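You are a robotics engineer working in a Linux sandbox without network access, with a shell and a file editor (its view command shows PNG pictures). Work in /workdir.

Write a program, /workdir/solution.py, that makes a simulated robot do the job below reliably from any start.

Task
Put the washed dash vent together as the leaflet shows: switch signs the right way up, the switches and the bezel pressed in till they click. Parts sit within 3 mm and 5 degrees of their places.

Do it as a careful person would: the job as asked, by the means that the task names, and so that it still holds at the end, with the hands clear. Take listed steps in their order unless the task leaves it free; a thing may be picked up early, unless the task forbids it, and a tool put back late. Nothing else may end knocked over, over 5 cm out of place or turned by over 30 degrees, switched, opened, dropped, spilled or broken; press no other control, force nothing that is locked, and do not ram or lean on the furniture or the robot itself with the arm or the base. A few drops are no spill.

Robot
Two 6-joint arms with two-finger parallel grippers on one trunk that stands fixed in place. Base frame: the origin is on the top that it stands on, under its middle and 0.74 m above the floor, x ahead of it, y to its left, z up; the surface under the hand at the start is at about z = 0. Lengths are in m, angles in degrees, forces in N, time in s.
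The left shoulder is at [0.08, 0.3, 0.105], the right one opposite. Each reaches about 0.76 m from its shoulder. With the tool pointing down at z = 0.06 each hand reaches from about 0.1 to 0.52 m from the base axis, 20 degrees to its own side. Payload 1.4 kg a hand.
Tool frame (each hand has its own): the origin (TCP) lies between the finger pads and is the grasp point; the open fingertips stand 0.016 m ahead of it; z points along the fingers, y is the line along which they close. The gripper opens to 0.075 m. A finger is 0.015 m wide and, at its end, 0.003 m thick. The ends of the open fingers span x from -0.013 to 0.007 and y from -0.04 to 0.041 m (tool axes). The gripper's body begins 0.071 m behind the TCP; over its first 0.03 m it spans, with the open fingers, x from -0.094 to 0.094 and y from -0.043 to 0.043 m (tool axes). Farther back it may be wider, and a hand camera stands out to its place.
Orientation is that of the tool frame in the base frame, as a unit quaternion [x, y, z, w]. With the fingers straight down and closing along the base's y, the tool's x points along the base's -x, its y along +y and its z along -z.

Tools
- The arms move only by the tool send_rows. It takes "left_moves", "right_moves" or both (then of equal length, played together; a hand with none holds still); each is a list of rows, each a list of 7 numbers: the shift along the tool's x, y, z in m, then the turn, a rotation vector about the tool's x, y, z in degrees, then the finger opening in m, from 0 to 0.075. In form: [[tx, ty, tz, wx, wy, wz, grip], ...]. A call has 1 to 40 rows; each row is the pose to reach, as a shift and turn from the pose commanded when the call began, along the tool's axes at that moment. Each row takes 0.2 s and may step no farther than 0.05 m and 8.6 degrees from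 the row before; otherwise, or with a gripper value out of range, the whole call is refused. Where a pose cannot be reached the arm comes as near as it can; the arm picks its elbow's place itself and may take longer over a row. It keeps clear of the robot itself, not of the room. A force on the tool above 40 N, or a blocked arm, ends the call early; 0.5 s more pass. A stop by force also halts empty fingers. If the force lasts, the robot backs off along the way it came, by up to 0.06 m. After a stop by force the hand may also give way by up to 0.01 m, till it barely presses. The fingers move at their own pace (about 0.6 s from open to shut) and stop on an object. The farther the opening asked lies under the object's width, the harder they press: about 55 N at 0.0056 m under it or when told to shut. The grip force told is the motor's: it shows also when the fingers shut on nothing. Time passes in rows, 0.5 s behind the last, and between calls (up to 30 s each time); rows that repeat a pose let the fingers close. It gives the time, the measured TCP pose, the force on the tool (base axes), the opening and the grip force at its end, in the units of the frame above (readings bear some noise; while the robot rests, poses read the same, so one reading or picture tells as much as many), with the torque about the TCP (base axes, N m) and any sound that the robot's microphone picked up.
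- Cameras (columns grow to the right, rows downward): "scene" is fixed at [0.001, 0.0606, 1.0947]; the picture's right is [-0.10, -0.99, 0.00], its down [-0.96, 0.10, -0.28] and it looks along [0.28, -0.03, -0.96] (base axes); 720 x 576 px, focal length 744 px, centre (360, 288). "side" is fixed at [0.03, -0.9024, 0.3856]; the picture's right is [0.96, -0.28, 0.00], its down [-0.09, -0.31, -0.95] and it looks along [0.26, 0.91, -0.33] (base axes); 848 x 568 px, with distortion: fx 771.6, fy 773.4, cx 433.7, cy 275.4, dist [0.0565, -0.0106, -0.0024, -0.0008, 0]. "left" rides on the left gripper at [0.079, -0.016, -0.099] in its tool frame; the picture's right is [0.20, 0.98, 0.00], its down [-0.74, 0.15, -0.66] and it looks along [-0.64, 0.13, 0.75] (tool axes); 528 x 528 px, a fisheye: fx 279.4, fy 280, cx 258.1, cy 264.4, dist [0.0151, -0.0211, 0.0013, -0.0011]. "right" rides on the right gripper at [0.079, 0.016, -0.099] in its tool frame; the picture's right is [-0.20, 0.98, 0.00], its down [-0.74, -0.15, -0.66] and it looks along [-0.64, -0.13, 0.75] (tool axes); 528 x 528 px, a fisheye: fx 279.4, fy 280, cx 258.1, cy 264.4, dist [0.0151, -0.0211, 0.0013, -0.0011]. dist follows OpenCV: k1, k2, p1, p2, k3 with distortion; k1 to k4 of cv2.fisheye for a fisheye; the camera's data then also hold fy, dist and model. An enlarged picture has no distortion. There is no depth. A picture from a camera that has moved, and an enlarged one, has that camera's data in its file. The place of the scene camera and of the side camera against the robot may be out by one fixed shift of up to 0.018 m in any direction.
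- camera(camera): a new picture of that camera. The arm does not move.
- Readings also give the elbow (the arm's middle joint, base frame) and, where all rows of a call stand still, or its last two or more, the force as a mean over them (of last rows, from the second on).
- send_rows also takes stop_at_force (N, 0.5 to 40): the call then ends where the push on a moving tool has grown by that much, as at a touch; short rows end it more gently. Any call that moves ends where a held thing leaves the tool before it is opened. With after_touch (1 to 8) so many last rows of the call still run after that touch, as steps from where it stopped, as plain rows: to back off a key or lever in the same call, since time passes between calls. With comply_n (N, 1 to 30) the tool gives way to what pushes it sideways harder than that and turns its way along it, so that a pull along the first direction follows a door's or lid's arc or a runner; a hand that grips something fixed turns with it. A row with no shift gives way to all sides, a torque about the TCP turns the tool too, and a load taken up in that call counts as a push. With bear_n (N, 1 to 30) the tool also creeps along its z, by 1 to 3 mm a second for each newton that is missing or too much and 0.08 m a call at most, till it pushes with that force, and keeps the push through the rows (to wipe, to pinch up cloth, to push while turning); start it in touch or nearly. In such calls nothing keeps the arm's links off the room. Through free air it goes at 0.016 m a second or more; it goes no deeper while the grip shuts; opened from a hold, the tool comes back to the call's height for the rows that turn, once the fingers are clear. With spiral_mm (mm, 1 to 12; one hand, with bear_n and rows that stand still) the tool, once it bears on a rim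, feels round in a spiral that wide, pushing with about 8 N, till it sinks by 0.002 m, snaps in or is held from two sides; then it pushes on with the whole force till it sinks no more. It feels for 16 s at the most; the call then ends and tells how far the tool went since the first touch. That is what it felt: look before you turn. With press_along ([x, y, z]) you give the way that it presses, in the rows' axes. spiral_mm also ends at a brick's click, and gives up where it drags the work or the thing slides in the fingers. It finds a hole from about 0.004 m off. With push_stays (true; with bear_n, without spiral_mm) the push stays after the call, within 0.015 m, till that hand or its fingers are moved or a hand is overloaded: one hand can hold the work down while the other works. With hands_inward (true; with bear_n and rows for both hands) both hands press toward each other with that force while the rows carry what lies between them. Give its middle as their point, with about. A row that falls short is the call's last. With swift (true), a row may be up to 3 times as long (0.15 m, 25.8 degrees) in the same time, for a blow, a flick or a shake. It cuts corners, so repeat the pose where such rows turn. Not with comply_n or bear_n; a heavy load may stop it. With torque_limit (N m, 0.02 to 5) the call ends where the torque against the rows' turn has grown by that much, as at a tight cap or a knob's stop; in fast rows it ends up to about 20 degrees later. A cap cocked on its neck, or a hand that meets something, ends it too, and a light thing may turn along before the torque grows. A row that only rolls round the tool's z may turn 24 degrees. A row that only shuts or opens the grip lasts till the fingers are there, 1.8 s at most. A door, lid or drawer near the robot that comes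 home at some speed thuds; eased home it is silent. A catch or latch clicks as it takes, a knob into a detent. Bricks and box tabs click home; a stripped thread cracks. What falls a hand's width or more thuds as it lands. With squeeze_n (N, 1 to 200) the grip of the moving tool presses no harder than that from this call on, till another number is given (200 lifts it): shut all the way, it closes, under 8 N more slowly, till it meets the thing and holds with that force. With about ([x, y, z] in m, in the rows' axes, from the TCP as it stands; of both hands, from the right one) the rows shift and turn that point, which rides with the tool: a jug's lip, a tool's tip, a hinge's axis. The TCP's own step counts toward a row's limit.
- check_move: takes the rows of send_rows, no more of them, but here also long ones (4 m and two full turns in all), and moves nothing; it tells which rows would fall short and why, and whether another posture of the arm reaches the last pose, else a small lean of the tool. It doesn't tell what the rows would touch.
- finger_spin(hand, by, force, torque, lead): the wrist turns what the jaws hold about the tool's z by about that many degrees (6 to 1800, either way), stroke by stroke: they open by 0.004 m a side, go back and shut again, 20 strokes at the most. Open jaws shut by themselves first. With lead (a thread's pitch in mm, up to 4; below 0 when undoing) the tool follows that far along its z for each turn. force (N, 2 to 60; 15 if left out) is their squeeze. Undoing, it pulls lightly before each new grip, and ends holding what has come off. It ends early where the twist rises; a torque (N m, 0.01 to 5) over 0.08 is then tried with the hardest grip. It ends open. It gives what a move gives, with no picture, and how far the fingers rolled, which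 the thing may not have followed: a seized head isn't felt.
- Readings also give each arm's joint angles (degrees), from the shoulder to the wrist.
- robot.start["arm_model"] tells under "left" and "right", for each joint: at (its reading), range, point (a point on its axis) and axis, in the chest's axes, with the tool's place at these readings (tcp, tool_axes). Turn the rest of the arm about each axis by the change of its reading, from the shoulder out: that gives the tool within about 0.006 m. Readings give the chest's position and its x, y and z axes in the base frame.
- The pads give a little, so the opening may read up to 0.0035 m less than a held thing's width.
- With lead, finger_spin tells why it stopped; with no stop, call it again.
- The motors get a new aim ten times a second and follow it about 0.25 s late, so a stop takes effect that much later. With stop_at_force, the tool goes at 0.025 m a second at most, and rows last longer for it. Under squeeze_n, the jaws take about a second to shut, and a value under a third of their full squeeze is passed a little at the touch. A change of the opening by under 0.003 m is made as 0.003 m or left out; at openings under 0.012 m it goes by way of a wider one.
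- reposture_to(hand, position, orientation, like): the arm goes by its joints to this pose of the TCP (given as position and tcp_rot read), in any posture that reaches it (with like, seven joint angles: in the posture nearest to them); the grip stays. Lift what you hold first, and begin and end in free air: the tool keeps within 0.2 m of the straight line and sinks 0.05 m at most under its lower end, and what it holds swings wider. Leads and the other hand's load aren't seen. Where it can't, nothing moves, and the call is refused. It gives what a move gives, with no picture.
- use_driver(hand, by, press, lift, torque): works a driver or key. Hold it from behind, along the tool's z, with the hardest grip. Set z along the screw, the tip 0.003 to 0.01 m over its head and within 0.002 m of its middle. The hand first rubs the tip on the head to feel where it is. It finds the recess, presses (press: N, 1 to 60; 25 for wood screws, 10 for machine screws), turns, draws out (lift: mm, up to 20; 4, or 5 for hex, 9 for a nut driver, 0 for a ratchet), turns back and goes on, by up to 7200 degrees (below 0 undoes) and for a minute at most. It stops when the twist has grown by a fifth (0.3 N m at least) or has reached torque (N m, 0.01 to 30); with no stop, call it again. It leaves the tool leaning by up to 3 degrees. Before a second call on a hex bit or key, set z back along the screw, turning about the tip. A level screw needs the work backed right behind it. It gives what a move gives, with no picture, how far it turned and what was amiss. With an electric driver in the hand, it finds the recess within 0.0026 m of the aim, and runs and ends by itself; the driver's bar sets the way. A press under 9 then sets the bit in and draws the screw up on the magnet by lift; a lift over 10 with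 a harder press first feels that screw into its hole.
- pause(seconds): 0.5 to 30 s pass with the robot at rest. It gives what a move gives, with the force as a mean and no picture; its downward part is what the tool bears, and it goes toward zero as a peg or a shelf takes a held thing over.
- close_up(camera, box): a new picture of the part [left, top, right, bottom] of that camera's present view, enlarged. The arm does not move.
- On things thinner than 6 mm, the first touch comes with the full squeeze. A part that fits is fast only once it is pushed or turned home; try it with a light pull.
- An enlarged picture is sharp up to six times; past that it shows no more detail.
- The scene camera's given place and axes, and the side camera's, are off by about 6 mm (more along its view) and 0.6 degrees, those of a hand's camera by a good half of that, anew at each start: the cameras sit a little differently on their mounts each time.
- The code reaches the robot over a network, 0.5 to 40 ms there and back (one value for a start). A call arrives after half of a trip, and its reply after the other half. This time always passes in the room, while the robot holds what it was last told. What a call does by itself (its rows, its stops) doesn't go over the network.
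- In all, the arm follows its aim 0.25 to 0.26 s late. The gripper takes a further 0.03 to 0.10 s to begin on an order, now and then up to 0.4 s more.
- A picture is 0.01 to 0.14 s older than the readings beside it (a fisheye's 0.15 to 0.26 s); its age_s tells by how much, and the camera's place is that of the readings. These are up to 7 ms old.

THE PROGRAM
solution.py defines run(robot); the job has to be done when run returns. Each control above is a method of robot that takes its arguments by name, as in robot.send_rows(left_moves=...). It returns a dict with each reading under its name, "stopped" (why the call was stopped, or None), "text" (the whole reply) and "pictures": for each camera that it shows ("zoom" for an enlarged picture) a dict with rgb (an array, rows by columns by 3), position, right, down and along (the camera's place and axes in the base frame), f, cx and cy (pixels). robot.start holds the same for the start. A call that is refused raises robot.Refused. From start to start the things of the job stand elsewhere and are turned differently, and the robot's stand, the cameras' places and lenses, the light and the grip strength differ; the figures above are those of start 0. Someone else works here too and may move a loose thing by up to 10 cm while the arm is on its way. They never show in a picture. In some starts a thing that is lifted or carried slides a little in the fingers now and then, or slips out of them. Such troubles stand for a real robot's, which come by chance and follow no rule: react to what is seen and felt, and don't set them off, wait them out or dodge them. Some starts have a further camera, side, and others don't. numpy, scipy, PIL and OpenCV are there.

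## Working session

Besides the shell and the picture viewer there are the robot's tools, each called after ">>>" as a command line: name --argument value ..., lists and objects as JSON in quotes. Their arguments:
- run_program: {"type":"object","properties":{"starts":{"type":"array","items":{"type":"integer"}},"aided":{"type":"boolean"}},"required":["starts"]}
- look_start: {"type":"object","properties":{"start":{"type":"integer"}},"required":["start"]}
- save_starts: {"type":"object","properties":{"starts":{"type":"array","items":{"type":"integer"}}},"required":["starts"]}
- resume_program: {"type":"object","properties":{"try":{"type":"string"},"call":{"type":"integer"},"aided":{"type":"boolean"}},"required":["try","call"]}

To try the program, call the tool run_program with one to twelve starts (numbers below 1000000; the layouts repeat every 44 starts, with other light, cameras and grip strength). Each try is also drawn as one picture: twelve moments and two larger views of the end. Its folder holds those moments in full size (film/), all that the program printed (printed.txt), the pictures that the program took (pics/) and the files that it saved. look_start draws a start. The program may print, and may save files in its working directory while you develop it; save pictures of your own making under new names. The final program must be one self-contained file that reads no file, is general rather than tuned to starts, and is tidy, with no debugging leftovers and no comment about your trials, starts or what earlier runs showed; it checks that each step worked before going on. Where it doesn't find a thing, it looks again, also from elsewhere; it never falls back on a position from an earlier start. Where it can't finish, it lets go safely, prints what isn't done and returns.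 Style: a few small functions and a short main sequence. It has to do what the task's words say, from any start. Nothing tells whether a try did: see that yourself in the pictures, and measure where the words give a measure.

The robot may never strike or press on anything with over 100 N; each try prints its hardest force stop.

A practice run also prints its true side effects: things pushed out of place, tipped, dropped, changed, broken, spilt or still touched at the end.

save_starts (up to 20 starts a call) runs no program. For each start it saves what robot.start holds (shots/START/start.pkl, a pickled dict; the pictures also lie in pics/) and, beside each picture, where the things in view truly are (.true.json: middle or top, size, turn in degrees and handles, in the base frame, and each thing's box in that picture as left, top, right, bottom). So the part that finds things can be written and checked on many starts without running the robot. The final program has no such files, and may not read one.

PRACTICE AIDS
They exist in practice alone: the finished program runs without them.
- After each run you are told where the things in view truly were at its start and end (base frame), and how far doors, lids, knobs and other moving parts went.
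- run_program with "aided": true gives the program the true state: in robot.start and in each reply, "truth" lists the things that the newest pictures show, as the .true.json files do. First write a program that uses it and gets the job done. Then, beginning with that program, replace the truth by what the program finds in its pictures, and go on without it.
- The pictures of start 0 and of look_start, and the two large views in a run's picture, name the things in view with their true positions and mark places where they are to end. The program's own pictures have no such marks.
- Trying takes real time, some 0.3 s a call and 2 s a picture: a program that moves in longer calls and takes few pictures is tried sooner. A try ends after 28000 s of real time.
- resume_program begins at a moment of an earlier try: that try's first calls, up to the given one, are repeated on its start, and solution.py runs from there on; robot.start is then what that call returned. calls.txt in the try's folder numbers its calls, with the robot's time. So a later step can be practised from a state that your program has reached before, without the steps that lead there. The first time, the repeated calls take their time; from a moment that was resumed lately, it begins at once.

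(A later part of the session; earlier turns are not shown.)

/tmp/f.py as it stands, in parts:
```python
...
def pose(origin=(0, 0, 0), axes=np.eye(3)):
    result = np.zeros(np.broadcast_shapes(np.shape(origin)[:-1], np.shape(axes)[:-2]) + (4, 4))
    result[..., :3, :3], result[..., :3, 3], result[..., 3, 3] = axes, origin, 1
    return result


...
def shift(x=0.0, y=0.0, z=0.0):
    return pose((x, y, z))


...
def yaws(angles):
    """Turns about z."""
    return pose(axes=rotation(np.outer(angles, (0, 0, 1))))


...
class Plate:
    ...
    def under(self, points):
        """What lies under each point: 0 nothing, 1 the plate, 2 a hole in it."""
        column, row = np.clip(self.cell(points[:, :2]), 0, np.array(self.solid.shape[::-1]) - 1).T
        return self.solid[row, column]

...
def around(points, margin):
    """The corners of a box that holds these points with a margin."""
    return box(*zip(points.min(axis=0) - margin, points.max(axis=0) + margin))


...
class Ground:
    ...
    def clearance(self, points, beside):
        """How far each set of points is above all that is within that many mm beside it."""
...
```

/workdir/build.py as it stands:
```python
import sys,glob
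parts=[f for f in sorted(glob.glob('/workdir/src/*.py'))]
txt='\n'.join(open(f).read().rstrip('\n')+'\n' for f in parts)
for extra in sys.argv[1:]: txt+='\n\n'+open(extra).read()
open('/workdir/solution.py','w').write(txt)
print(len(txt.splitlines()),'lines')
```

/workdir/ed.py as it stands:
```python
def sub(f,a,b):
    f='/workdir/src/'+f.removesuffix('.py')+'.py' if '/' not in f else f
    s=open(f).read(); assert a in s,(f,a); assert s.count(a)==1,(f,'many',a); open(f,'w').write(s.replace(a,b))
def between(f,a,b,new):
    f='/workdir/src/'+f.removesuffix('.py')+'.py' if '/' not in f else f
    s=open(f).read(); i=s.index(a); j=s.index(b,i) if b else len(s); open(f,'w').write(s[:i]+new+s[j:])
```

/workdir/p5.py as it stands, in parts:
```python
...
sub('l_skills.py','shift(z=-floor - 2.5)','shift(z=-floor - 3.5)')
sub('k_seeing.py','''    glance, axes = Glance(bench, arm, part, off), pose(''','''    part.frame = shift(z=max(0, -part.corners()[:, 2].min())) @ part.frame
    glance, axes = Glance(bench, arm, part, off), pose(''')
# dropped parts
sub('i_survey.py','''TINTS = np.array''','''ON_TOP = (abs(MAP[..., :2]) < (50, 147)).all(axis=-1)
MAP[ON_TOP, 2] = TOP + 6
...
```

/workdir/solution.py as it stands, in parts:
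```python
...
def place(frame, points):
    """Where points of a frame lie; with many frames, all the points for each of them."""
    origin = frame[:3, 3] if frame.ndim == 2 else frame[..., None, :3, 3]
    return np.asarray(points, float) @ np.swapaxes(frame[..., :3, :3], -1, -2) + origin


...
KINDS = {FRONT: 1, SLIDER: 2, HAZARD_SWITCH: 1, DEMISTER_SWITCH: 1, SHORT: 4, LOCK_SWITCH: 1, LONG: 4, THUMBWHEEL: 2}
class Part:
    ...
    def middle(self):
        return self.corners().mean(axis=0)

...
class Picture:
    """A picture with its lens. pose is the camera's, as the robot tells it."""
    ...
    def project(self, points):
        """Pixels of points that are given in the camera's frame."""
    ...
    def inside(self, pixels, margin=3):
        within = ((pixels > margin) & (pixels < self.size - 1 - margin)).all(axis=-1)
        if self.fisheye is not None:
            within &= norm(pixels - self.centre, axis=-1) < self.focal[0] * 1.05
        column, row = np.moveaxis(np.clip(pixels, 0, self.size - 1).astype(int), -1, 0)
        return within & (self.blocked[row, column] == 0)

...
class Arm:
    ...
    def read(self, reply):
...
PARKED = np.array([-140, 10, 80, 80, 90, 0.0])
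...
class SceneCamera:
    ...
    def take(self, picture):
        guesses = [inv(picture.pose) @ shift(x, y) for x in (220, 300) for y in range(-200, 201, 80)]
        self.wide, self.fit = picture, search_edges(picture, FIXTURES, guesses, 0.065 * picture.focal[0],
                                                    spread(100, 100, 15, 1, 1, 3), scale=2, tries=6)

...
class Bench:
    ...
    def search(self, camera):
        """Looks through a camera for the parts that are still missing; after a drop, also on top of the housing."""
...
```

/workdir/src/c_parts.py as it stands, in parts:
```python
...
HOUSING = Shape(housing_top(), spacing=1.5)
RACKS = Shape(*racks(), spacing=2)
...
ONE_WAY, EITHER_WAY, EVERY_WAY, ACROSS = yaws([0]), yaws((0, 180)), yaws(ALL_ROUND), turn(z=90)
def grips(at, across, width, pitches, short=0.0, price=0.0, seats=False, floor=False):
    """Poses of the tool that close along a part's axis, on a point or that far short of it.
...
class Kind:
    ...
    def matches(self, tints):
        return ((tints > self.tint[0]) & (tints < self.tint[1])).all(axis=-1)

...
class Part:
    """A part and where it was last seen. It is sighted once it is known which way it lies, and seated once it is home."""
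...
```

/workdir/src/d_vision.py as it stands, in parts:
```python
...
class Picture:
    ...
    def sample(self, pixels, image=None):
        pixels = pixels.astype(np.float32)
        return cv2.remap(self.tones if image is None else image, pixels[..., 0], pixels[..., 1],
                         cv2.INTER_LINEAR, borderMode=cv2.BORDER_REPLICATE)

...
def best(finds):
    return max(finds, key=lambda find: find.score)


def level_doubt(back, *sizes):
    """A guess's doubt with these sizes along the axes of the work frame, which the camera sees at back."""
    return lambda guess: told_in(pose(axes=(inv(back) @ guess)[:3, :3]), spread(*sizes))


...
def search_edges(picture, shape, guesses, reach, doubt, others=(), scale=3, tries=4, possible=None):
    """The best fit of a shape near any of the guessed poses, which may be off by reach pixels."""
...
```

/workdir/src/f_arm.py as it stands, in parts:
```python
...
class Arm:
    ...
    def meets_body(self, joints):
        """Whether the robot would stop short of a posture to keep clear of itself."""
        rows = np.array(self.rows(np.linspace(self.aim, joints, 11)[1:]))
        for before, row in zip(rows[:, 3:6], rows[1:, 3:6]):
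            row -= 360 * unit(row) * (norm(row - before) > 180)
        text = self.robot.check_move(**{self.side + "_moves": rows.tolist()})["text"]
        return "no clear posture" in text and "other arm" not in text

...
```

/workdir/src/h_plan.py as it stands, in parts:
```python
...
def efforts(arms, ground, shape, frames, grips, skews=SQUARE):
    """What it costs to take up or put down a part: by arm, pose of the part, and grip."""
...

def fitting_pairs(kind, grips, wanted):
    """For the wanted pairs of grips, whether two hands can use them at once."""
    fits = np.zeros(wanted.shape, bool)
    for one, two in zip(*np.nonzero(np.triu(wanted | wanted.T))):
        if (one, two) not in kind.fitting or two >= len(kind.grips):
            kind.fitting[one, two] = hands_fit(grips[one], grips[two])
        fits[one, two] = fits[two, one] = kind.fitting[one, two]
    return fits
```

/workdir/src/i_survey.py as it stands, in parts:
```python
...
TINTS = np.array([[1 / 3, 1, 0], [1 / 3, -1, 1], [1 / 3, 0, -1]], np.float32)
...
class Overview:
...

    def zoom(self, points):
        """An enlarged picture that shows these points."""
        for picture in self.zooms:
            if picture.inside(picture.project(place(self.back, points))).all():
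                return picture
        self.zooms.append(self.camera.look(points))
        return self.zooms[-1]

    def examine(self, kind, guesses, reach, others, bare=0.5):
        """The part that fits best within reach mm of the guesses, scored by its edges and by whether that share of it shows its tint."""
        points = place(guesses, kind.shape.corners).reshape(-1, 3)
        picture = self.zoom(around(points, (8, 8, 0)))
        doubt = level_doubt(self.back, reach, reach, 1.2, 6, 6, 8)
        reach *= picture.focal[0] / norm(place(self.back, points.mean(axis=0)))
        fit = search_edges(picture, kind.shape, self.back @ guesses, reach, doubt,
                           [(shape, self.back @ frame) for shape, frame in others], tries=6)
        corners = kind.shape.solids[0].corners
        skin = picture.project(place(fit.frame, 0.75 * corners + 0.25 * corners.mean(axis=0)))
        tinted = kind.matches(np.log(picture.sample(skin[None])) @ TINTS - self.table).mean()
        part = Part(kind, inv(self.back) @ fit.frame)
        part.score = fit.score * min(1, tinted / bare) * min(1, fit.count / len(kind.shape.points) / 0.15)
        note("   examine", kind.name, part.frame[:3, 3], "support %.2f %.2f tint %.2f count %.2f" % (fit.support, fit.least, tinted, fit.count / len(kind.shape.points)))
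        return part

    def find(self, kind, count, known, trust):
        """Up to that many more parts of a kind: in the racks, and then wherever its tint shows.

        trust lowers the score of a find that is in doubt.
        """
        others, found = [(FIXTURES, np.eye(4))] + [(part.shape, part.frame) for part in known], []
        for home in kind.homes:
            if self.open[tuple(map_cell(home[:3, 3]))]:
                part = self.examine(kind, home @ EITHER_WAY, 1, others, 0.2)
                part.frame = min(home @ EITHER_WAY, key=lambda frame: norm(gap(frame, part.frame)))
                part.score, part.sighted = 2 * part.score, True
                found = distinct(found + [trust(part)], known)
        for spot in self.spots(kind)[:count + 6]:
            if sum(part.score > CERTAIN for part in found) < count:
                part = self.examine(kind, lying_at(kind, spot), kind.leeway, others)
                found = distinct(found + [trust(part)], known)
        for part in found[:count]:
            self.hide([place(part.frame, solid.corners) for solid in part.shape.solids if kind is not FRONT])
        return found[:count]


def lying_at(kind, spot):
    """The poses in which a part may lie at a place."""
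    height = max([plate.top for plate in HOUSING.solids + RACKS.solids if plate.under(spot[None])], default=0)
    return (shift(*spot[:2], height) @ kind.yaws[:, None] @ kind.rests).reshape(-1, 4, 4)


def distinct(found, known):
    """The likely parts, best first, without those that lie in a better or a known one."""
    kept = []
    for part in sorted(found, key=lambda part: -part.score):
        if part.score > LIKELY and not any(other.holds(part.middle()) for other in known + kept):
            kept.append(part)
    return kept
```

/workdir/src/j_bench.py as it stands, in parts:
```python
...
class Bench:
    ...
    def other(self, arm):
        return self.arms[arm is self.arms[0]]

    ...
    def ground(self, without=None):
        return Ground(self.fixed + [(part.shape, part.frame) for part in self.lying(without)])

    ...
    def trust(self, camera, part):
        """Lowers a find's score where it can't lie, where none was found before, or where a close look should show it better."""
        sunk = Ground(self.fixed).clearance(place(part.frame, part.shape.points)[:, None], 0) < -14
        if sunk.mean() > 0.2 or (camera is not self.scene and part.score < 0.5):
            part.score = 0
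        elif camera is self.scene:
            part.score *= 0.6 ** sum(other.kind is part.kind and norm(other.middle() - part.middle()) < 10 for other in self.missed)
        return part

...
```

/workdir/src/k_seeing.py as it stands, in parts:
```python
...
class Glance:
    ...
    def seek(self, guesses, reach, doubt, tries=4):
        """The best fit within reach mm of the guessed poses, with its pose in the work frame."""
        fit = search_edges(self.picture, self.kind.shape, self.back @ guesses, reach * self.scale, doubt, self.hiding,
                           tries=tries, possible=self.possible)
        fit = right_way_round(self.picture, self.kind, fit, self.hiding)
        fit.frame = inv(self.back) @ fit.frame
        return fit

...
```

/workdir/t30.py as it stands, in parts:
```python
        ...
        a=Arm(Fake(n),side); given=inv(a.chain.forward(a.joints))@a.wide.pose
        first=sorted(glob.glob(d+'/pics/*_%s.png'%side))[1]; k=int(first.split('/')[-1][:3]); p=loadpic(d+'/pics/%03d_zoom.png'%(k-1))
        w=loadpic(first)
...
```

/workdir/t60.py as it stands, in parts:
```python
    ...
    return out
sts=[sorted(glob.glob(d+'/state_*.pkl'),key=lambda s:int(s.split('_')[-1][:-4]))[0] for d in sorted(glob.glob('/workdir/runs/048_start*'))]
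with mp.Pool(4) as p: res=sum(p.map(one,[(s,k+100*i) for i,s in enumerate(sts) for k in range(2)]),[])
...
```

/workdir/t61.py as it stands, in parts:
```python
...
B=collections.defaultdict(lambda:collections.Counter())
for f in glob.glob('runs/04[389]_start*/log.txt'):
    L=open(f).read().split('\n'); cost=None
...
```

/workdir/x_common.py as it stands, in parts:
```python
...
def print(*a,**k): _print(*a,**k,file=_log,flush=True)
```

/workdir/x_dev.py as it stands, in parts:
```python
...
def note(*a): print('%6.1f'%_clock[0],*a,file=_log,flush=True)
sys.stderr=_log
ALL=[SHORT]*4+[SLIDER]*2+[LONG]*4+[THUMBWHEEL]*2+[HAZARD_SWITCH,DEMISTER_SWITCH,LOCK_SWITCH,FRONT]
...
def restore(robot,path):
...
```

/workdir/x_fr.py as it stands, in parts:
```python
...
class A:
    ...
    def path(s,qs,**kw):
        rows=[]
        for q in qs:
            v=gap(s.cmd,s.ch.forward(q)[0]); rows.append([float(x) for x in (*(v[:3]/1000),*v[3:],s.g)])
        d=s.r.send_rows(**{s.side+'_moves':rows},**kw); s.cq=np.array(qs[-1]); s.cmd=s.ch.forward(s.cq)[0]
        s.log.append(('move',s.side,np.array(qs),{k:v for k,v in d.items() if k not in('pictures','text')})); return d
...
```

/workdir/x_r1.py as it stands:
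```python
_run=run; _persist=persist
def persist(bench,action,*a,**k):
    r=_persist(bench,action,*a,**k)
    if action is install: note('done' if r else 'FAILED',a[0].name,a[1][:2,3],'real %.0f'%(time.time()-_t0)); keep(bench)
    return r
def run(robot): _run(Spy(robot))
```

```bash
cd /workdir && cat > t62.py <<'E'
import sys; ARGS=sys.argv[1:]; sys.argv=['x']
exec(open('solution.py').read().replace("sys.stderr=_log",""))
import glob, json, collections, multiprocessing as mp
class R: 
    start={}; Refused=Exception
V=bool(ARGS)
def note(*a):
    if V: print(*a)
def load(f):
    d=json.load(open(f[:-4]+'.json')); d['rgb']=cv2.imread(f)[:,:,::-1]; return d
num=lambda s:int(s.split('/')[-1].split('_')[0])
def one(d):
    st=sorted(glob.glob(d+'/state_*.pkl'),key=lambda s:int(s.split('_')[-1][:-4]))
    bench=restore(R(),st[0])
    sc=sorted(glob.glob(d+'/pics/*_scene.png'),key=num)[1]; n=num(sc); zs=[]
    for k in range(n+1,n+40):
        f=d+'/pics/%03d_zoom.png'%k
        if not os.path.exists(f): break
        zs.append(load(f))
    wide=load(sc)
    def look(points=None):
        cam=bench.scene
        if points is None: cam.take(Picture(wide)); return cam.wide
        for z in sorted(zs,key=lambda z:-z['f']):
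            p=Picture(z)
            if p.inside(p.project(place(cam.fit.frame,points))).all(): return p
        u=cam.wide.project(place(cam.fit.frame,points)); S=cam.wide.size; share=np.clip((np.ptp(u,axis=0)/S).max(),1/6,1); c=np.clip((u.max(0)+u.min(0)-share*S)/2,0,S-share*S); k=1/share
        z=dict(wide,f=wide['f']*k,cx=(wide['cx']-c[0])*k,cy=(wide['cy']-c[1])*k)
        z['rgb']=cv2.warpAffine(wide['rgb'].copy(),np.array([[k,0,(0.5-c[0])*k-0.5],[0,k,(0.5-c[1])*k-0.5]]),tuple(S.tolist()),flags=cv2.INTER_CUBIC); return Picture(z)
    bench.scene.look=look; bench.parts=[]; bench.missed=[]; bench.dropped=False
    for a in bench.arms: a.joints=PARKED.copy()
    bench.search(bench.scene)
    T=json.load(open('shots/%d/pics/000_scene.true.json'%(int(d.split('start')[1])%44))); T=T if isinstance(T,list) else T.get('things',T)
    out=[]
    for kind,count in KINDS.items():
        C=[np.array(t['centre'])*1000-_W[0] for t in T if t['name'].endswith(kind.name) and 'centre' in t]
        P=[p for p in bench.parts if p.kind is kind]
        for p in P:
            e=min([norm((p.middle()-c)[:2]) for c in C],default=-1)
            out.append((d[5:],kind.name,'good' if 0<=e<15 else 'FALSE',round(float(p.score),2),p.middle().round(),round(p.frame[2,2],1)))
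        out+=[(d[5:],kind.name,'MISSING',0,0,0)]*(count-len(P))
    return out
ds=ARGS or sorted(glob.glob('runs/04[389]_start*')+glob.glob('runs/03[48]_start*')*0)
with mp.Pool(2) as p: res=sum(p.map(one,ds),[])
for kind in KINDS:
    s=sorted(r[3] for r in res if r[1]==kind.name and r[2]=='good'); print(kind.name,len(s),s[:8],np.median(s) if s else '', 'not upright',sum(r[5]<0.9 for r in res if r[1]==kind.name and r[2]=='good'))
for r in res:
    if r[2]!='good': print(*r)
E
python3 build.py x_dev.py x_r1.py; time OMP_NUM_THREADS=1 timeout 570 python3 t62.py
```

```text
2036 lines
bezel 32 [0.63, 0.64, 0.68, 0.69, 0.7, 0.7, 0.71, 0.72] 0.755 not upright 0
slider vane 62 [0.32, 0.33, 0.34, 0.36, 0.38, 0.38, 0.39, 0.4] 0.615 not upright 56
hazard switch 32 [0.75, 0.75, 0.76, 0.78, 0.78, 0.79, 0.79, 0.79] 0.81 not upright 0
demister switch 31 [0.73, 0.75, 0.75, 0.76, 0.78, 0.79, 0.8, 0.8] 0.82 not upright 0
short vane 121 [0.39, 0.67, 0.78, 0.82, 0.84, 0.91, 0.94, 0.95] 1.53 not upright 0
lock switch 32 [0.46, 0.46, 0.47, 0.49, 0.49, 0.53, 0.55, 0.57] 0.765 not upright 2
long vane 128 [0.65, 0.68, 0.69, 0.76, 0.79, 0.8, 0.81, 0.84] 1.5150000000000001 not upright 0
thumbwheel 51 [0.31, 0.32, 0.34, 0.35, 0.36, 0.36, 0.37, 0.37] 0.47 not upright 1
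043_start31 short vane MISSING 0 0 0
043_start31 thumbwheel FALSE 0.37 [ -30. -183.   15.] 1.0
043_start52 thumbwheel FALSE 0.46 [  69. -190.   15.] 1.0
043_start56 thumbwheel FALSE 0.3 [-283. -485.   15.] 1.0
048_start61 slider vane MISSING 0 0 0
048_start63 thumbwheel FALSE 0.39 [273.  11.  15.] 1.0
048_start65 thumbwheel FALSE 0.57 [75. 89. 15.] 1.0
048_start65 thumbwheel FALSE 0.5 [  68. -141.   15.] 1.0
048_start75 thumbwheel MISSING 0 0 0
049_start61 slider vane MISSING 0 0 0
049_start61 short vane MISSING 0 0 0
049_start68 thumbwheel MISSING 0 0 0
049_start68 thumbwheel MISSING 0 0 0
049_start69 short vane FALSE 0.41 [-177.  -86.   13.] 1.0
049_start69 short vane FALSE 0.37 [-178.  500.   13.] 1.0
049_start69 short vane FALSE 0.34 [-185.  -67.    2.] 0.0
049_start69 short vane FALSE 0.33 [-208. -420.   13.] 1.0
049_start69 thumbwheel FALSE 0.43 [ 77. -33.  15.] 1.0
049_start70 short vane MISSING 0 0 0
049_start70 thumbwheel MISSING 0 0 0
049_start71 thumbwheel MISSING 0 0 0
049_start74 thumbwheel MISSING 0 0 0
049_start76 demister switch MISSING 0 0 0<string>:129: RuntimeWarning: invalid value encountered in cast

real	3m2.872s
user	5m51.889s
sys	0m3.092s
```

```bash
cd /workdir && cat > p11.py <<'E'
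from ed import *
between('i_survey','    def examine(self','    def find(self','''    def examine(self, kind, guesses, reach, others, bare=0.5):
        """The part that fits best within reach mm of the guesses, of which each row is one way to lie."""
        points = place(guesses, kind.shape.corners).reshape(-1, 3)
        picture = self.zoom(around(points, (8, 8, 0)))
        doubt, others = level_doubt(self.back, reach, reach, 1.2, 6, 6, 8), [(shape, self.back @ frame) for shape, frame in others]
        reach *= picture.focal[0] / norm(place(self.back, points.mean(axis=0)))
        return best(self.scored(kind, picture, search_edges(picture, kind.shape, self.back @ row, reach, doubt, others), bare)
                    for row in guesses)

    def scored(self, kind, picture, fit, bare):
        """The part of a fit, scored by its edges, by how much of it shows, and by whether that share of it has its tint."""
        corners = kind.shape.solids[0].corners
        skin = picture.project(place(fit.frame, 0.75 * corners + 0.25 * corners.mean(axis=0)))
        tinted = kind.matches(np.log(picture.sample(skin[None])) @ TINTS - self.table).mean()
        part = Part(kind, inv(self.back) @ fit.frame)
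        part.score = fit.score * min(1, tinted / bare) * min(1, fit.count / len(kind.shape.points) / kind.showing)
        note("   examine", kind.name, part.frame[:3, 3], "support %.2f %.2f tint %.2f count %.2f" % (fit.support, fit.least, tinted, fit.count / len(kind.shape.points)))
        return part

'''.replace('kind.showing','(0.3 if kind.push == 0 else 0.15)'))
sub('i_survey','self.examine(kind, home @ EITHER_WAY, 1, others, 0.2)','self.examine(kind, home @ EITHER_WAY[None], 1, others, 0.2)')
between('i_survey','def lying_at','def distinct','''def lying_at(kind, spot):
    """The poses in which a part may lie at a place: a row of turns for each way to lie."""
    height = max([plate.top for plate in HOUSING.solids + RACKS.solids if plate.under(spot[None])], default=0)
    return shift(*spot[:2], height) @ kind.yaws @ kind.rests[:, None]


''')
sub('k_seeing','self.back @ guesses, reach * self.scale','self.back @ guesses.reshape(-1, 4, 4), reach * self.scale')
E
python3 p11.py; python3 build.py x_dev.py x_r1.py; grep -h "examine" runs/049_*/log.txt | python3 -c "
import sys,re,collections,numpy as np
D=collections.defaultdict(list)
for l in sys.stdin:
    m=re.search(r'examine (.*?) \[(.*)\] support (\S+) (\S+) tint (\S+) count (\S+)',l)
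    if float(m[3])>0.68 and float(m[4])>0.62 and float(m[5])>0.4: D[m[1]].append(float(m[6]))
for k,v in D.items(): print(k,len(v),np.percentile(v,[0,5,25,50,100]))
"; time OMP_NUM_THREADS=1 timeout 560 python3 t62.py
```

```text
2039 lines
bezel 22 [0.54 0.54 0.54 0.54 0.54]
slider vane 16 [0.2  0.23 0.26 0.27 0.28]
hazard switch 19 [0.56 0.56 0.59 0.63 0.67]
demister switch 19 [0.58  0.616 0.65  0.67  0.68 ]
short vane 30 [0.19   0.19   0.2025 0.21   0.21  ]
lock switch 19 [0.55 0.55 0.55 0.61 0.66]
long vane 65 [0.15 0.18 0.2  0.2  0.22]
thumbwheel 29 [0.18 0.18 0.19 0.19 0.2 ]
bezel 32 [0.63, 0.64, 0.68, 0.69, 0.7, 0.7, 0.71, 0.72] 0.755 not upright 0
slider vane 62 [0.32, 0.33, 0.34, 0.36, 0.38, 0.38, 0.39, 0.4] 0.615 not upright 56
hazard switch 32 [0.75, 0.75, 0.76, 0.78, 0.78, 0.79, 0.79, 0.79] 0.81 not upright 0
demister switch 31 [0.73, 0.75, 0.75, 0.76, 0.78, 0.79, 0.8, 0.8] 0.82 not upright 0
short vane 121 [0.39, 0.67, 0.78, 0.82, 0.84, 0.91, 0.94, 0.95] 1.53 not upright 0
lock switch 32 [0.45, 0.46, 0.47, 0.49, 0.49, 0.53, 0.55, 0.57] 0.765 not upright 2
long vane 128 [0.65, 0.68, 0.69, 0.76, 0.79, 0.8, 0.81, 0.84] 1.5150000000000001 not upright 0
thumbwheel 53 [0.31, 0.31, 0.32, 0.34, 0.35, 0.35, 0.36, 0.37] 0.47 not upright 1
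043_start31 short vane FALSE 0.32 [-200.  384.    2.] 0.0
043_start31 thumbwheel FALSE 0.37 [ -30. -183.   15.] 1.0
043_start52 thumbwheel FALSE 0.45 [  69. -190.   15.] 1.0
048_start61 slider vane MISSING 0 0 0
048_start65 thumbwheel FALSE 0.57 [75. 89. 15.] 1.0
048_start65 thumbwheel FALSE 0.5 [  68. -141.   15.] 1.0
048_start75 thumbwheel MISSING 0 0 0
049_start61 slider vane MISSING 0 0 0
049_start61 short vane FALSE 0.38 [170. -13.   2.] -0.0
049_start68 thumbwheel MISSING 0 0 0
049_start68 thumbwheel MISSING 0 0 0
049_start69 short vane FALSE 0.56 [65.  6. 13.] 1.0
049_start69 short vane FALSE 0.41 [-177.  -86.   13.] 1.0
049_start69 short vane FALSE 0.35 [-178.  500.   13.] 1.0
049_start69 short vane FALSE 0.34 [-185.  -67.    2.] 0.0
049_start69 thumbwheel FALSE 0.39 [ 77. -38.  15.] 1.0
049_start70 short vane FALSE 0.59 [65.  7. 13.] 1.0
049_start70 thumbwheel MISSING 0 0 0
049_start71 thumbwheel MISSING 0 0 0
049_start74 thumbwheel MISSING 0 0 0
049_start76 demister switch MISSING 0 0 0
real	3m47.400s
user	7m18.595s
sys	0m2.973s
```

```bash
cd /workdir && OMP_NUM_THREADS=1 python3 t62.py runs/049_start67 | grep -i lock; grep -h "survey" runs/04[389]_*/log.txt | grep -o "('lock'[^)]*)" | sort -t, -k5 -n | head -14; python3 - <<'E'
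import cv2,numpy as np
ims=[cv2.imread('runs/049_start67/pics/%s_zoom.png'%n) for n in ('6566','6567')]
cv2.imwrite('v/a.png',np.hstack(ims))
E
```

```text
   examine lock switch [ 165.8 -223.1   30.1] support 0.44 0.37 tint 0.00 count 0.55
   examine lock switch [ 207.  -218.2   28. ] support 0.79 0.76 tint 1.00 count 0.64
   examine lock switch [ 200.2 -232.3   17. ] support 0.71 0.60 tint 0.42 count 0.28
   examine lock switch [ 200.2 -232.3   17. ] support 0.71 0.60 tint 0.42 count 0.28
   examine lock switch [ 201.9 -233.4   15.1] support 0.74 0.68 tint 0.67 count 0.26
   examine lock switch [ 201.9 -233.4   15.1] support 0.74 0.68 tint 0.67 count 0.26
   examine lock switch [ 203.8 -221.1   -0. ] support 0.62 0.60 tint 0.50 count 0.39
survey [('beze', 157, -27, 17, 0.83), ('slid', 230, 201, 5, 0.52), ('slid', -14, 367, 5, 0.43), ('haza', 280, -292, 28, 0.81), ('demi', 370, -311, 28, 0.88), ('shor', -30, -275, 27, 1.78), ('shor', 2, -275, 27, 1.77), ('shor', 34, -275, 27, 1.72), ('shor', 66, -275, 27, 1.4), ('lock', 207, -218, 28, 0.78), ('long', 140, 275, 29, 1.58), ('long', 12, 275, 29, 1.44), ('long', 76, 275, 29, 1.41), ('long', -20, 275, 29, 0.76), ('thum', -144, -178, 15, 0.48), ('thum', -135, -127, 15, 0.4)]
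lock switch 1 [0.78] 0.78 not upright 0
('lock', 153, -165, 17, 0.55)
('lock', 166, 98, 17, 0.62)
('lock', 168, 107, 0, 0.63)
('lock', 168, 107, 0, 0.66)
('lock', 227, -177, 28, 0.7)
('lock', 235, -185, 28, 0.74)
('lock', 161, -183, 28, 0.75)
('lock', 235, -185, 28, 0.75)
('lock', 150, -163, 28, 0.76)
('lock', 150, -163, 28, 0.76)
('lock', 214, -174, 28, 0.76)
('lock', 235, -185, 28, 0.76)
('lock', 235, -185, 28, 0.76)
('lock', 238, -278, 28, 0.76)
```

View /workdir/v/a.png

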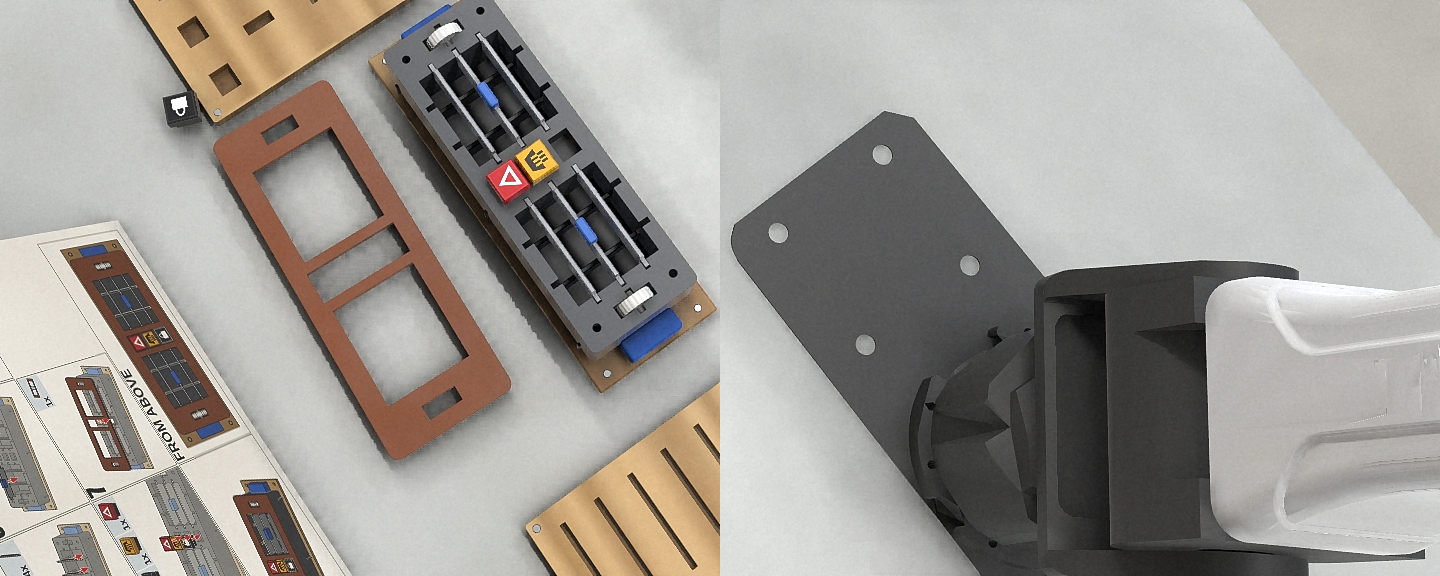

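```bash
cd /workdir && cp bak/src_pre10/i_survey.py bak/src_pre10/k_seeing.py src/ && cat > p12.py <<'E'
from ed import *
between('i_survey','    def zoom(self','    def examine(self','''    def zoom(self, points):
        """An enlarged picture that shows these points, and not too small."""
        for picture in self.zooms:
            pixels = picture.project(place(self.back, points))
            if picture.inside(pixels).all() and np.ptp(pixels, axis=0).max() > picture.size.max() / 5:
                return picture
        self.zooms.append(self.camera.look(points))
        return self.zooms[-1]

''')
sub('j_bench','norm(other.middle() - part.middle()) < 10','norm(other.middle() - part.middle()) < 20')
sub('f_arm','''        return "no clear posture" in text and "other arm" not in text''','''        return "posture" in text and "other arm" not in text''')
sub('h_plan','''def fitting_pairs(''','''def pushes(arms, ground, part):
    """Ways to push a part over bare table with shut fingertips: (cost of the grip that it then allows, shift, poses of the tool)."""
    offsets, ways = part.corners() - part.middle(), []
    points = place(part.frame, part.shape.points) - part.middle()
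    for way in yaws(range(0, 360, 30))[:, :3, 0]:
        frames = pose(np.outer(np.linspace(0.2, 1, 5) * PUSH, way)) @ part.frame
        if ground.clearance(place(frames, part.shape.points), 2).min() > min(0, part.corners()[:, 2].min()) - 2.5:
            behind = 15 - (points[abs(np.cross(points, way)[:, 2]) < 8] @ way).min()
            tips = np.tile(grips((0, 0, 5), "y", 0, range(-36, 37, 18), floor=True), 6)
            tips["pose"] = inv(part.frame) @ shift(*(part.middle() - behind * way)[:2]) @ yaws(np.repeat(range(0, 180, 30), 10)) @ tips["pose"]
            ways.append((efforts(arms, ground, part.shape, frames[-1:], part.kind.grips).min(), (PUSH + 10) * way, tips))
    return ways


def fitting_pairs(''')
E
python3 p12.py; grep -n "posture" runs/0*/log.txt | grep -o "degrees; .*" | sed 's/[-0-9.]\+/N/g' | sort | uniq -c | sort -rn | head; grep -rhn "would fall short" runs/*/log.txt | sed 's/[-0-9.]\+/N/g' | grep -o "(row.*" | sort | uniq -c | sort -rn | head
```

```text
    211 degrees; no clear posture reaches the last pose from here)
     94 degrees; no clear posture reaches the last pose from here; it does with the tool turned by [N, N, N] degrees about the base axes)
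      6 degrees; another posture of the arm reaches the last pose)
      2 degrees; no clear posture reaches the last pose from here; it does with the tool turned by [N, N, N] degrees about the base axes) ['stopped', 'text', 'right hand would fall short', 'truth', 'pictures']
      2 degrees; no clear posture reaches the last pose from here; it does with the tool turned by [N, N, N] degrees about the base axes) ['stopped', 'text', 'left hand would fall short', 'truth', 'pictures']
      5 (row N: the arm would meet the robot's body; short by N m and N degrees; no clear posture reaches the last pose from here; it does with the tool turned by [N, N, N] degrees about the base axes)
      5 (row N: the arm would meet the robot's body; short by N m and N degrees; no clear posture reaches the last pose from here)
      3 (row N: the arm would meet the robot's body; short by N m and N degrees; another posture of the arm reaches the last pose)
      2 (row N: joint N, N at its end (N is at the shoulder); short by N m and N degrees; no clear posture reaches the last pose from here; it does with the tool turned by [N, N, N] degrees about the base axes)
      2 (row N: joint N at its end (N is at the shoulder); short by N m and N degrees; no clear posture reaches the last pose from here; it does with the tool turned by [N, N, N] degrees about the base axes) ['stopped', 'text', 'right hand would fall short', 'truth', 'pictures']
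      2 (row N: joint N at its end (N is at the shoulder); short by N m and N degrees; no clear posture reaches the last pose from here; it does with the tool turned by [N, N, N] degrees about the base axes)
      2 (row N: joint N at its end (N is at the shoulder); short by N m and N degrees; no clear posture reaches the last pose from here)
      2 (row N: joint N at its end (N is at the shoulder); short by N m and N degrees; another posture of the arm reaches the last pose)
      1 (row N: the arm would meet the robot's body; short by N m and N degrees; no clear posture reaches the last pose from here; it does with the tool turned by [N, N, N] degrees about the base axes) ['stopped', 'text', 'left hand would fall short', 'truth', 'pictures']
      1 (row N: the arm would meet the other arm; short by N m and N degrees; no clear posture reaches the last pose from here)
```

```bash
cd /workdir && wc -l src/*.py && cat src/h_plan.py
```

```text
    85 src/a_math.py
   128 src/b_shape.py
   233 src/c_parts.py
   190 src/d_vision.py
    65 src/e_kin.py
   201 src/f_arm.py
    77 src/g_ground.py
   187 src/h_plan.py
   139 src/i_survey.py
   159 src/j_bench.py
   138 src/k_seeing.py
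   225 src/l_skills.py
   126 src/m_main.py
  1953 total

# ---------------------------------------------------------------- choosing grips

SLACK = 6       # how far each finger stands off a part before it closes
SET_DOWN, HAND_OVER = 4.0, 4.0      # what those detours cost
TIGHTER = np.array([1.5, 0, 2.5, 0, 0, 0])      # a change of the joints that takes the hand nearer to the robot's body
SQUARE = [(0, 0)]       # how a hand may lean and turn off its grip
SKEWED = list(itertools.product((0, 12, -12, 22, -22), (0, 20, -20)))


def strain(arm, joints):
    """What a posture costs: more near the joints' ends, stretched, folded, across the trunk, or where it has failed."""
    room, swing, elbow = arm.chain.room(joints), joints[..., 0], joints[..., 2]
    excess = np.maximum([2 - room / 9, 2 - elbow / 25, (elbow - 130) / 10, (swing - 65) / 10], 0)
    shunned = sum(3 * np.exp(-(norm(joints - posture, axis=-1) / 30) ** 2) for posture in arm.shunned)
    return np.where(room > 3, (excess ** 2).sum(axis=0) + shunned, np.inf)


def levelled(tools, lean, yaw):
    """The tools, turned about their pinch so that the fingers are side by side but for a skew; and their former tilts."""
    tilts = np.degrees(np.arcsin(np.clip(tools[:, 2, 1], -1, 1)))
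    pinches = tools[:, :3, 3] + PINCH * tools[:, :3, 2]
    axes = rotation((0, 0, yaw)) @ rotation(unit(np.cross((0, 0, 1), tools[:, :3, 1])) * (tilts[:, None] + lean)) @ tools[:, :3, :3]
    return pose(pinches - PINCH * axes[:, :, 2], axes), tilts


def lifted(arm, tools, heights):
    """The tools that much higher. Where the wrist couldn't bend so far there, they lean outward about their pinch."""
    tools = pose(np.multiply.outer(heights, (0, 0, 1))) @ tools
    pinches = (tools @ (0, 0, PINCH, 1))[..., :3]
    axes = unit(np.cross(pinches - arm.shoulder(), (0, 0, 1)))
    leaned = pose(pinches, rotation(np.multiply.outer((0, 5, 10, 15), axes))) @ pose(-pinches) @ tools
    return np.choose((arm.chain.room(arm.solve(leaned)) > 3).argmax(axis=0)[..., None, None], leaned)


def stances(arm, ground, shape, frames, grips, lean=0, yaw=0, ask=False):
    """For parts at these poses, each with its grip: the cost, the tool's pose, and how high above it the way is free.

    With ask, the robot is asked about those postures that come near its body.
    """
    tools, tilts = levelled(frames @ grips["pose"], lean, yaw)
    costs = strain(arm, arm.solve(tools)) + ((tilts + lean) / 12) ** 2 + 2.5 * (1 + tools[:, 2, 2]) + grips["price"]
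    costs += np.where(grips["floor"] & bool(lean or yaw), np.inf, (abs(lean) + abs(yaw)) / np.where(grips["width"] > 15, 4, 8))
    lifts = np.zeros(len(tools))
    for width in np.unique(grips["width"]):
        rows = np.flatnonzero(np.isfinite(costs) & (grips["width"] == width))
        for some in np.array_split(rows, len(rows) // 500 + 1):
            tips, body = (place(tools[some], points) for points in hand_points(round(width + 2 * SLACK)))
            rise, part = np.maximum(-ground.clearance(tips, 2), 0), place(frames[some], shape.corners)
            tools[some, 2, 3] += rise
            costs[some] += np.where((rise < 4.5) & (ground.clearance(body, 4) + rise > 4), rise / 4, np.inf)
            costs[some] += 1.5 * (ground.clearance(tips, 5) + rise < -3)
            costs[some] += 4 * (ground.clearance(body, 8) + rise < 8) + (ground.clearance(body, MARGIN) < MARGIN)
            lowest = np.minimum(tips[..., 2].min(axis=1), part[..., 2].min(axis=1))
            lifts[some] = MARGIN + 4 - np.min([*(ground.clearance(points, MARGIN + 3) for points in (tips, body, part)),
                                               tips[..., 2].min(axis=1) - part[..., 2].max(axis=1), lowest - LOOSE], axis=0)
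    lifts = np.minimum(lifts, 125)
    rows = np.flatnonzero(np.isfinite(costs))
    if len(rows):
        higher = lifted(arm, tools[rows], lifts[rows])
        joints, above = arm.solve(tools[rows]), arm.solve(higher)
        costs[rows] += lifts[rows] / 60 + norm(gap(tools[rows], higher)[:, 3:], axis=1)
        costs[rows] += np.where(arm_clear(arm, ground, joints) > 0, strain(arm, above), np.inf)
        for row, low, high in zip(rows, joints, above) if ask else ():
            if costs[row] < 60 and (low[0] > 55 or low[2] > 125) and any(arm.meets_body(one + TIGHTER) for one in (low, high)):
                costs[row] += np.inf if any(arm.meets_body(one) for one in (low, high)) else 8
    return costs, tools, lifts


def efforts(arms, ground, shape, frames, grips, skews=SQUARE):
    """What it costs to take up or put down a part: by arm, pose of the part, and grip."""
    axes = frames[:, None, 2, :3, None] * grips["pose"][None, :, :3, :3]
    stations, ways = np.nonzero((axes[..., 2].sum(axis=-1) < -0.5) & (abs(axes[..., 1].sum(axis=-1)) < 0.5))
    costs = np.full((2, len(frames), len(grips)), np.inf)
    for number, arm in enumerate(arms if len(ways) else ()):
        costs[number, stations, ways] = np.min([stances(arm, ground, shape, frames[stations], grips[ways], *skew, skews is SKEWED)[0]
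                                                for skew in skews], axis=0)
    return costs


def free_spots(arms, ground, size):
    """A few places where the table is bare, within good reach of both arms or of one."""
    grid = np.array([(x, y, 0.0) for x in range(-200, 200, 15) for y in range(-540, 541, 15)])
    grid = grid[(ground.clearance(grid[:, None], size) >= 0) & (place(inv(arms[0].base), grid)[:, 0] > 90)]
    off = [abs(norm(grid - arm.shoulder() * (1, 1, 0), axis=1) - 300) for arm in arms]
    spots = []
    for costs in (np.maximum(*off), np.maximum(*off), *(one + 0.1 * two for one, two in (off, off[::-1]))):
        spots += [spot for spot in grid[np.argsort(costs)] if all(norm(spot - other) > 70 for other in spots)][:1]
    return spots


def table_poses(arms, ground, kind, rests):
    """Poses in which a part can be put down, lying in one of these ways."""
    return np.array([shift(*spot) @ turn(z=yaw) @ rest for spot in free_spots(arms, ground, int(kind.radius) + 18)
                     for yaw in range(0, 360, 20) for rest in rests]).reshape(-1, 4, 4)


@functools.cache
def swept_hand(width):
    """The solids that a hand sweeps as it comes up to a part and closes on it."""
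    wide = width + 2 * SLACK
    swept = [np.vstack(pair) for pair in zip(fingers(width), fingers(wide))] + hand_body(wide)
    return [Block(np.vstack([corners, corners - (0, 0, 60)])) for corners in swept]


def hands_fit(one, two):
    """Whether two hands can hold a part at once by these grips."""
    for first, second in ((one, two), (two, one)):
        tips, body = (place(inv(first["pose"]) @ second["pose"], points) for points in hand_points(round(second["width"] + 2 * SLACK)))
        for number, block in enumerate(swept_hand(first["width"])):
            if block.depth(tips).max() > (-4 if number < 4 else -10) or block.depth(body).max() > -10:
                return False
    return True


def air_efforts(arms, ground, grips):
    """Poses of a part in the air between the arms, and what they cost by arm, pose and grip."""
    middle = place(arms[0].stand(), (290, 0, 190))
    frames = pose(middle, Rotation.random(400, random_state=1).as_matrix())
    costs = np.full((2, len(frames), len(grips)), np.inf)
    for number, arm in enumerate(arms):
        tools = frames[:, None] @ grips["pose"]
        rows = (tools[..., 1, 2] * arm.sign < -0.25) & (tools[..., 2, 2] < 0.2) & (tools[..., 0, 2] > -0.3)
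        joints = arm.solve(tools[rows])
        clear = (arm_clear(arm, ground, joints) > 0) & (ground.clearance(place(tools[rows], np.vstack(hand_body(40))), 50) > 30)
        behind = strain(arm, arm.solve(tools[rows] @ shift(z=-90)))
        costs[number][rows] = np.where(clear, strain(arm, joints) + behind + np.maximum(tools[rows][:, 2, 2] + 0.5, 0), np.inf)
    return frames, costs + grips["price"]


class Step:
    """Which arm is to hold a part by which grip, and what comes next: "seat", "table" or "hand" at a pose."""

    def __init__(self, arm, grip, action, frame, next_grip=None):
        self.arm, self.grip, self.action, self.frame, self.next_grip = arm, grip, action, frame, next_grip


def plan(arms, ground, part, grips, starts, goals):
    """The first step of the cheapest way to one of the goal poses; starts is the cost of each arm's first grip."""
    direct = efforts(arms, ground, part.shape, goals, grips) + np.where(grips["seats"], 0, np.inf)
    ahead = direct.min(axis=1)
    if (starts + ahead).min() < starts.min() + ahead.min() + SET_DOWN:
        side, way = np.unravel_index((starts + ahead).argmin(), starts.shape)
        return Step(arms[side], grips[way], "seat", goals[direct[side, :, way].argmin()])
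    spots = table_poses(arms, ground, part.kind, part.kind.steady)
    table, (places, air) = efforts(arms, ground, part.shape, spots, grips), air_efforts(arms, ground, grips)
    meet = np.array([(air[0, :, way, None] + air[1]).min(axis=0) for way in range(len(grips))])
    meet[np.isfinite(meet) & ~fitting_pairs(part.kind, grips, np.isfinite(meet))] = np.inf
    for _ in range(4):
        by_table = table + (table + ahead[:, None]).min(axis=(0, 2))[:, None] + SET_DOWN
        by_hand = np.array([meet + ahead[1], meet.T + ahead[0]]) + HAND_OVER
        options = np.array([direct.min(axis=1), by_table.min(axis=1, initial=np.inf), by_hand.min(axis=2)])
        ahead = options.min(axis=0)
    action, side, way = np.unravel_index((options + starts).argmin(), options.shape)
    note("plan", part.kind.name, "cost %.1f" % (options + starts).min(), "first %.1f" % starts[side, way])
    if np.isinf(options[action, side, way] + starts[side, way]):
        raise Setback(f"no grip gets the {part.kind.name} to its place")
    if action == 0:
        return Step(arms[side], grips[way], "seat", goals[direct[side, :, way].argmin()])
    if action == 1:
        return Step(arms[side], grips[way], "table", spots[by_table[side, :, way].argmin()])
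    taken = by_hand[side, way].argmin()
    return Step(arms[side], grips[way], "hand", places[(air[side, :, way] + air[1 - side, :, taken]).argmin()], grips[taken])


def pushes(arms, ground, part):
    """Ways to push a part over bare table with shut fingertips: (cost of the grip that it then allows, shift, poses of the tool)."""
    offsets, ways = part.corners() - part.middle(), []
    points = place(part.frame, part.shape.points) - part.middle()
    for way in yaws(range(0, 360, 30))[:, :3, 0]:
        frames = pose(np.outer(np.linspace(0.2, 1, 5) * PUSH, way)) @ part.frame
        if ground.clearance(place(frames, part.shape.points), 2).min() > min(0, part.corners()[:, 2].min()) - 2.5:
            behind = 15 - (points[abs(np.cross(points, way)[:, 2]) < 8] @ way).min()
            tips = np.tile(grips((0, 0, 5), "y", 0, range(-36, 37, 18), floor=True), 6)
            tips["pose"] = inv(part.frame) @ shift(*(part.middle() - behind * way)[:2]) @ yaws(np.repeat(range(0, 180, 30), 10)) @ tips["pose"]
            ways.append((efforts(arms, ground, part.shape, frames[-1:], part.kind.grips).min(), (PUSH + 10) * way, tips))
    return ways


def fitting_pairs(kind, grips, wanted):
    """For the wanted pairs of grips, whether two hands can use them at once."""
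    fits = np.zeros(wanted.shape, bool)
    for one, two in zip(*np.nonzero(np.triu(wanted | wanted.T))):
        if (one, two) not in kind.fitting or two >= len(kind.grips):
            kind.fitting[one, two] = hands_fit(grips[one], grips[two])
        fits[one, two] = fits[two, one] = kind.fitting[one, two]
    return fits
```

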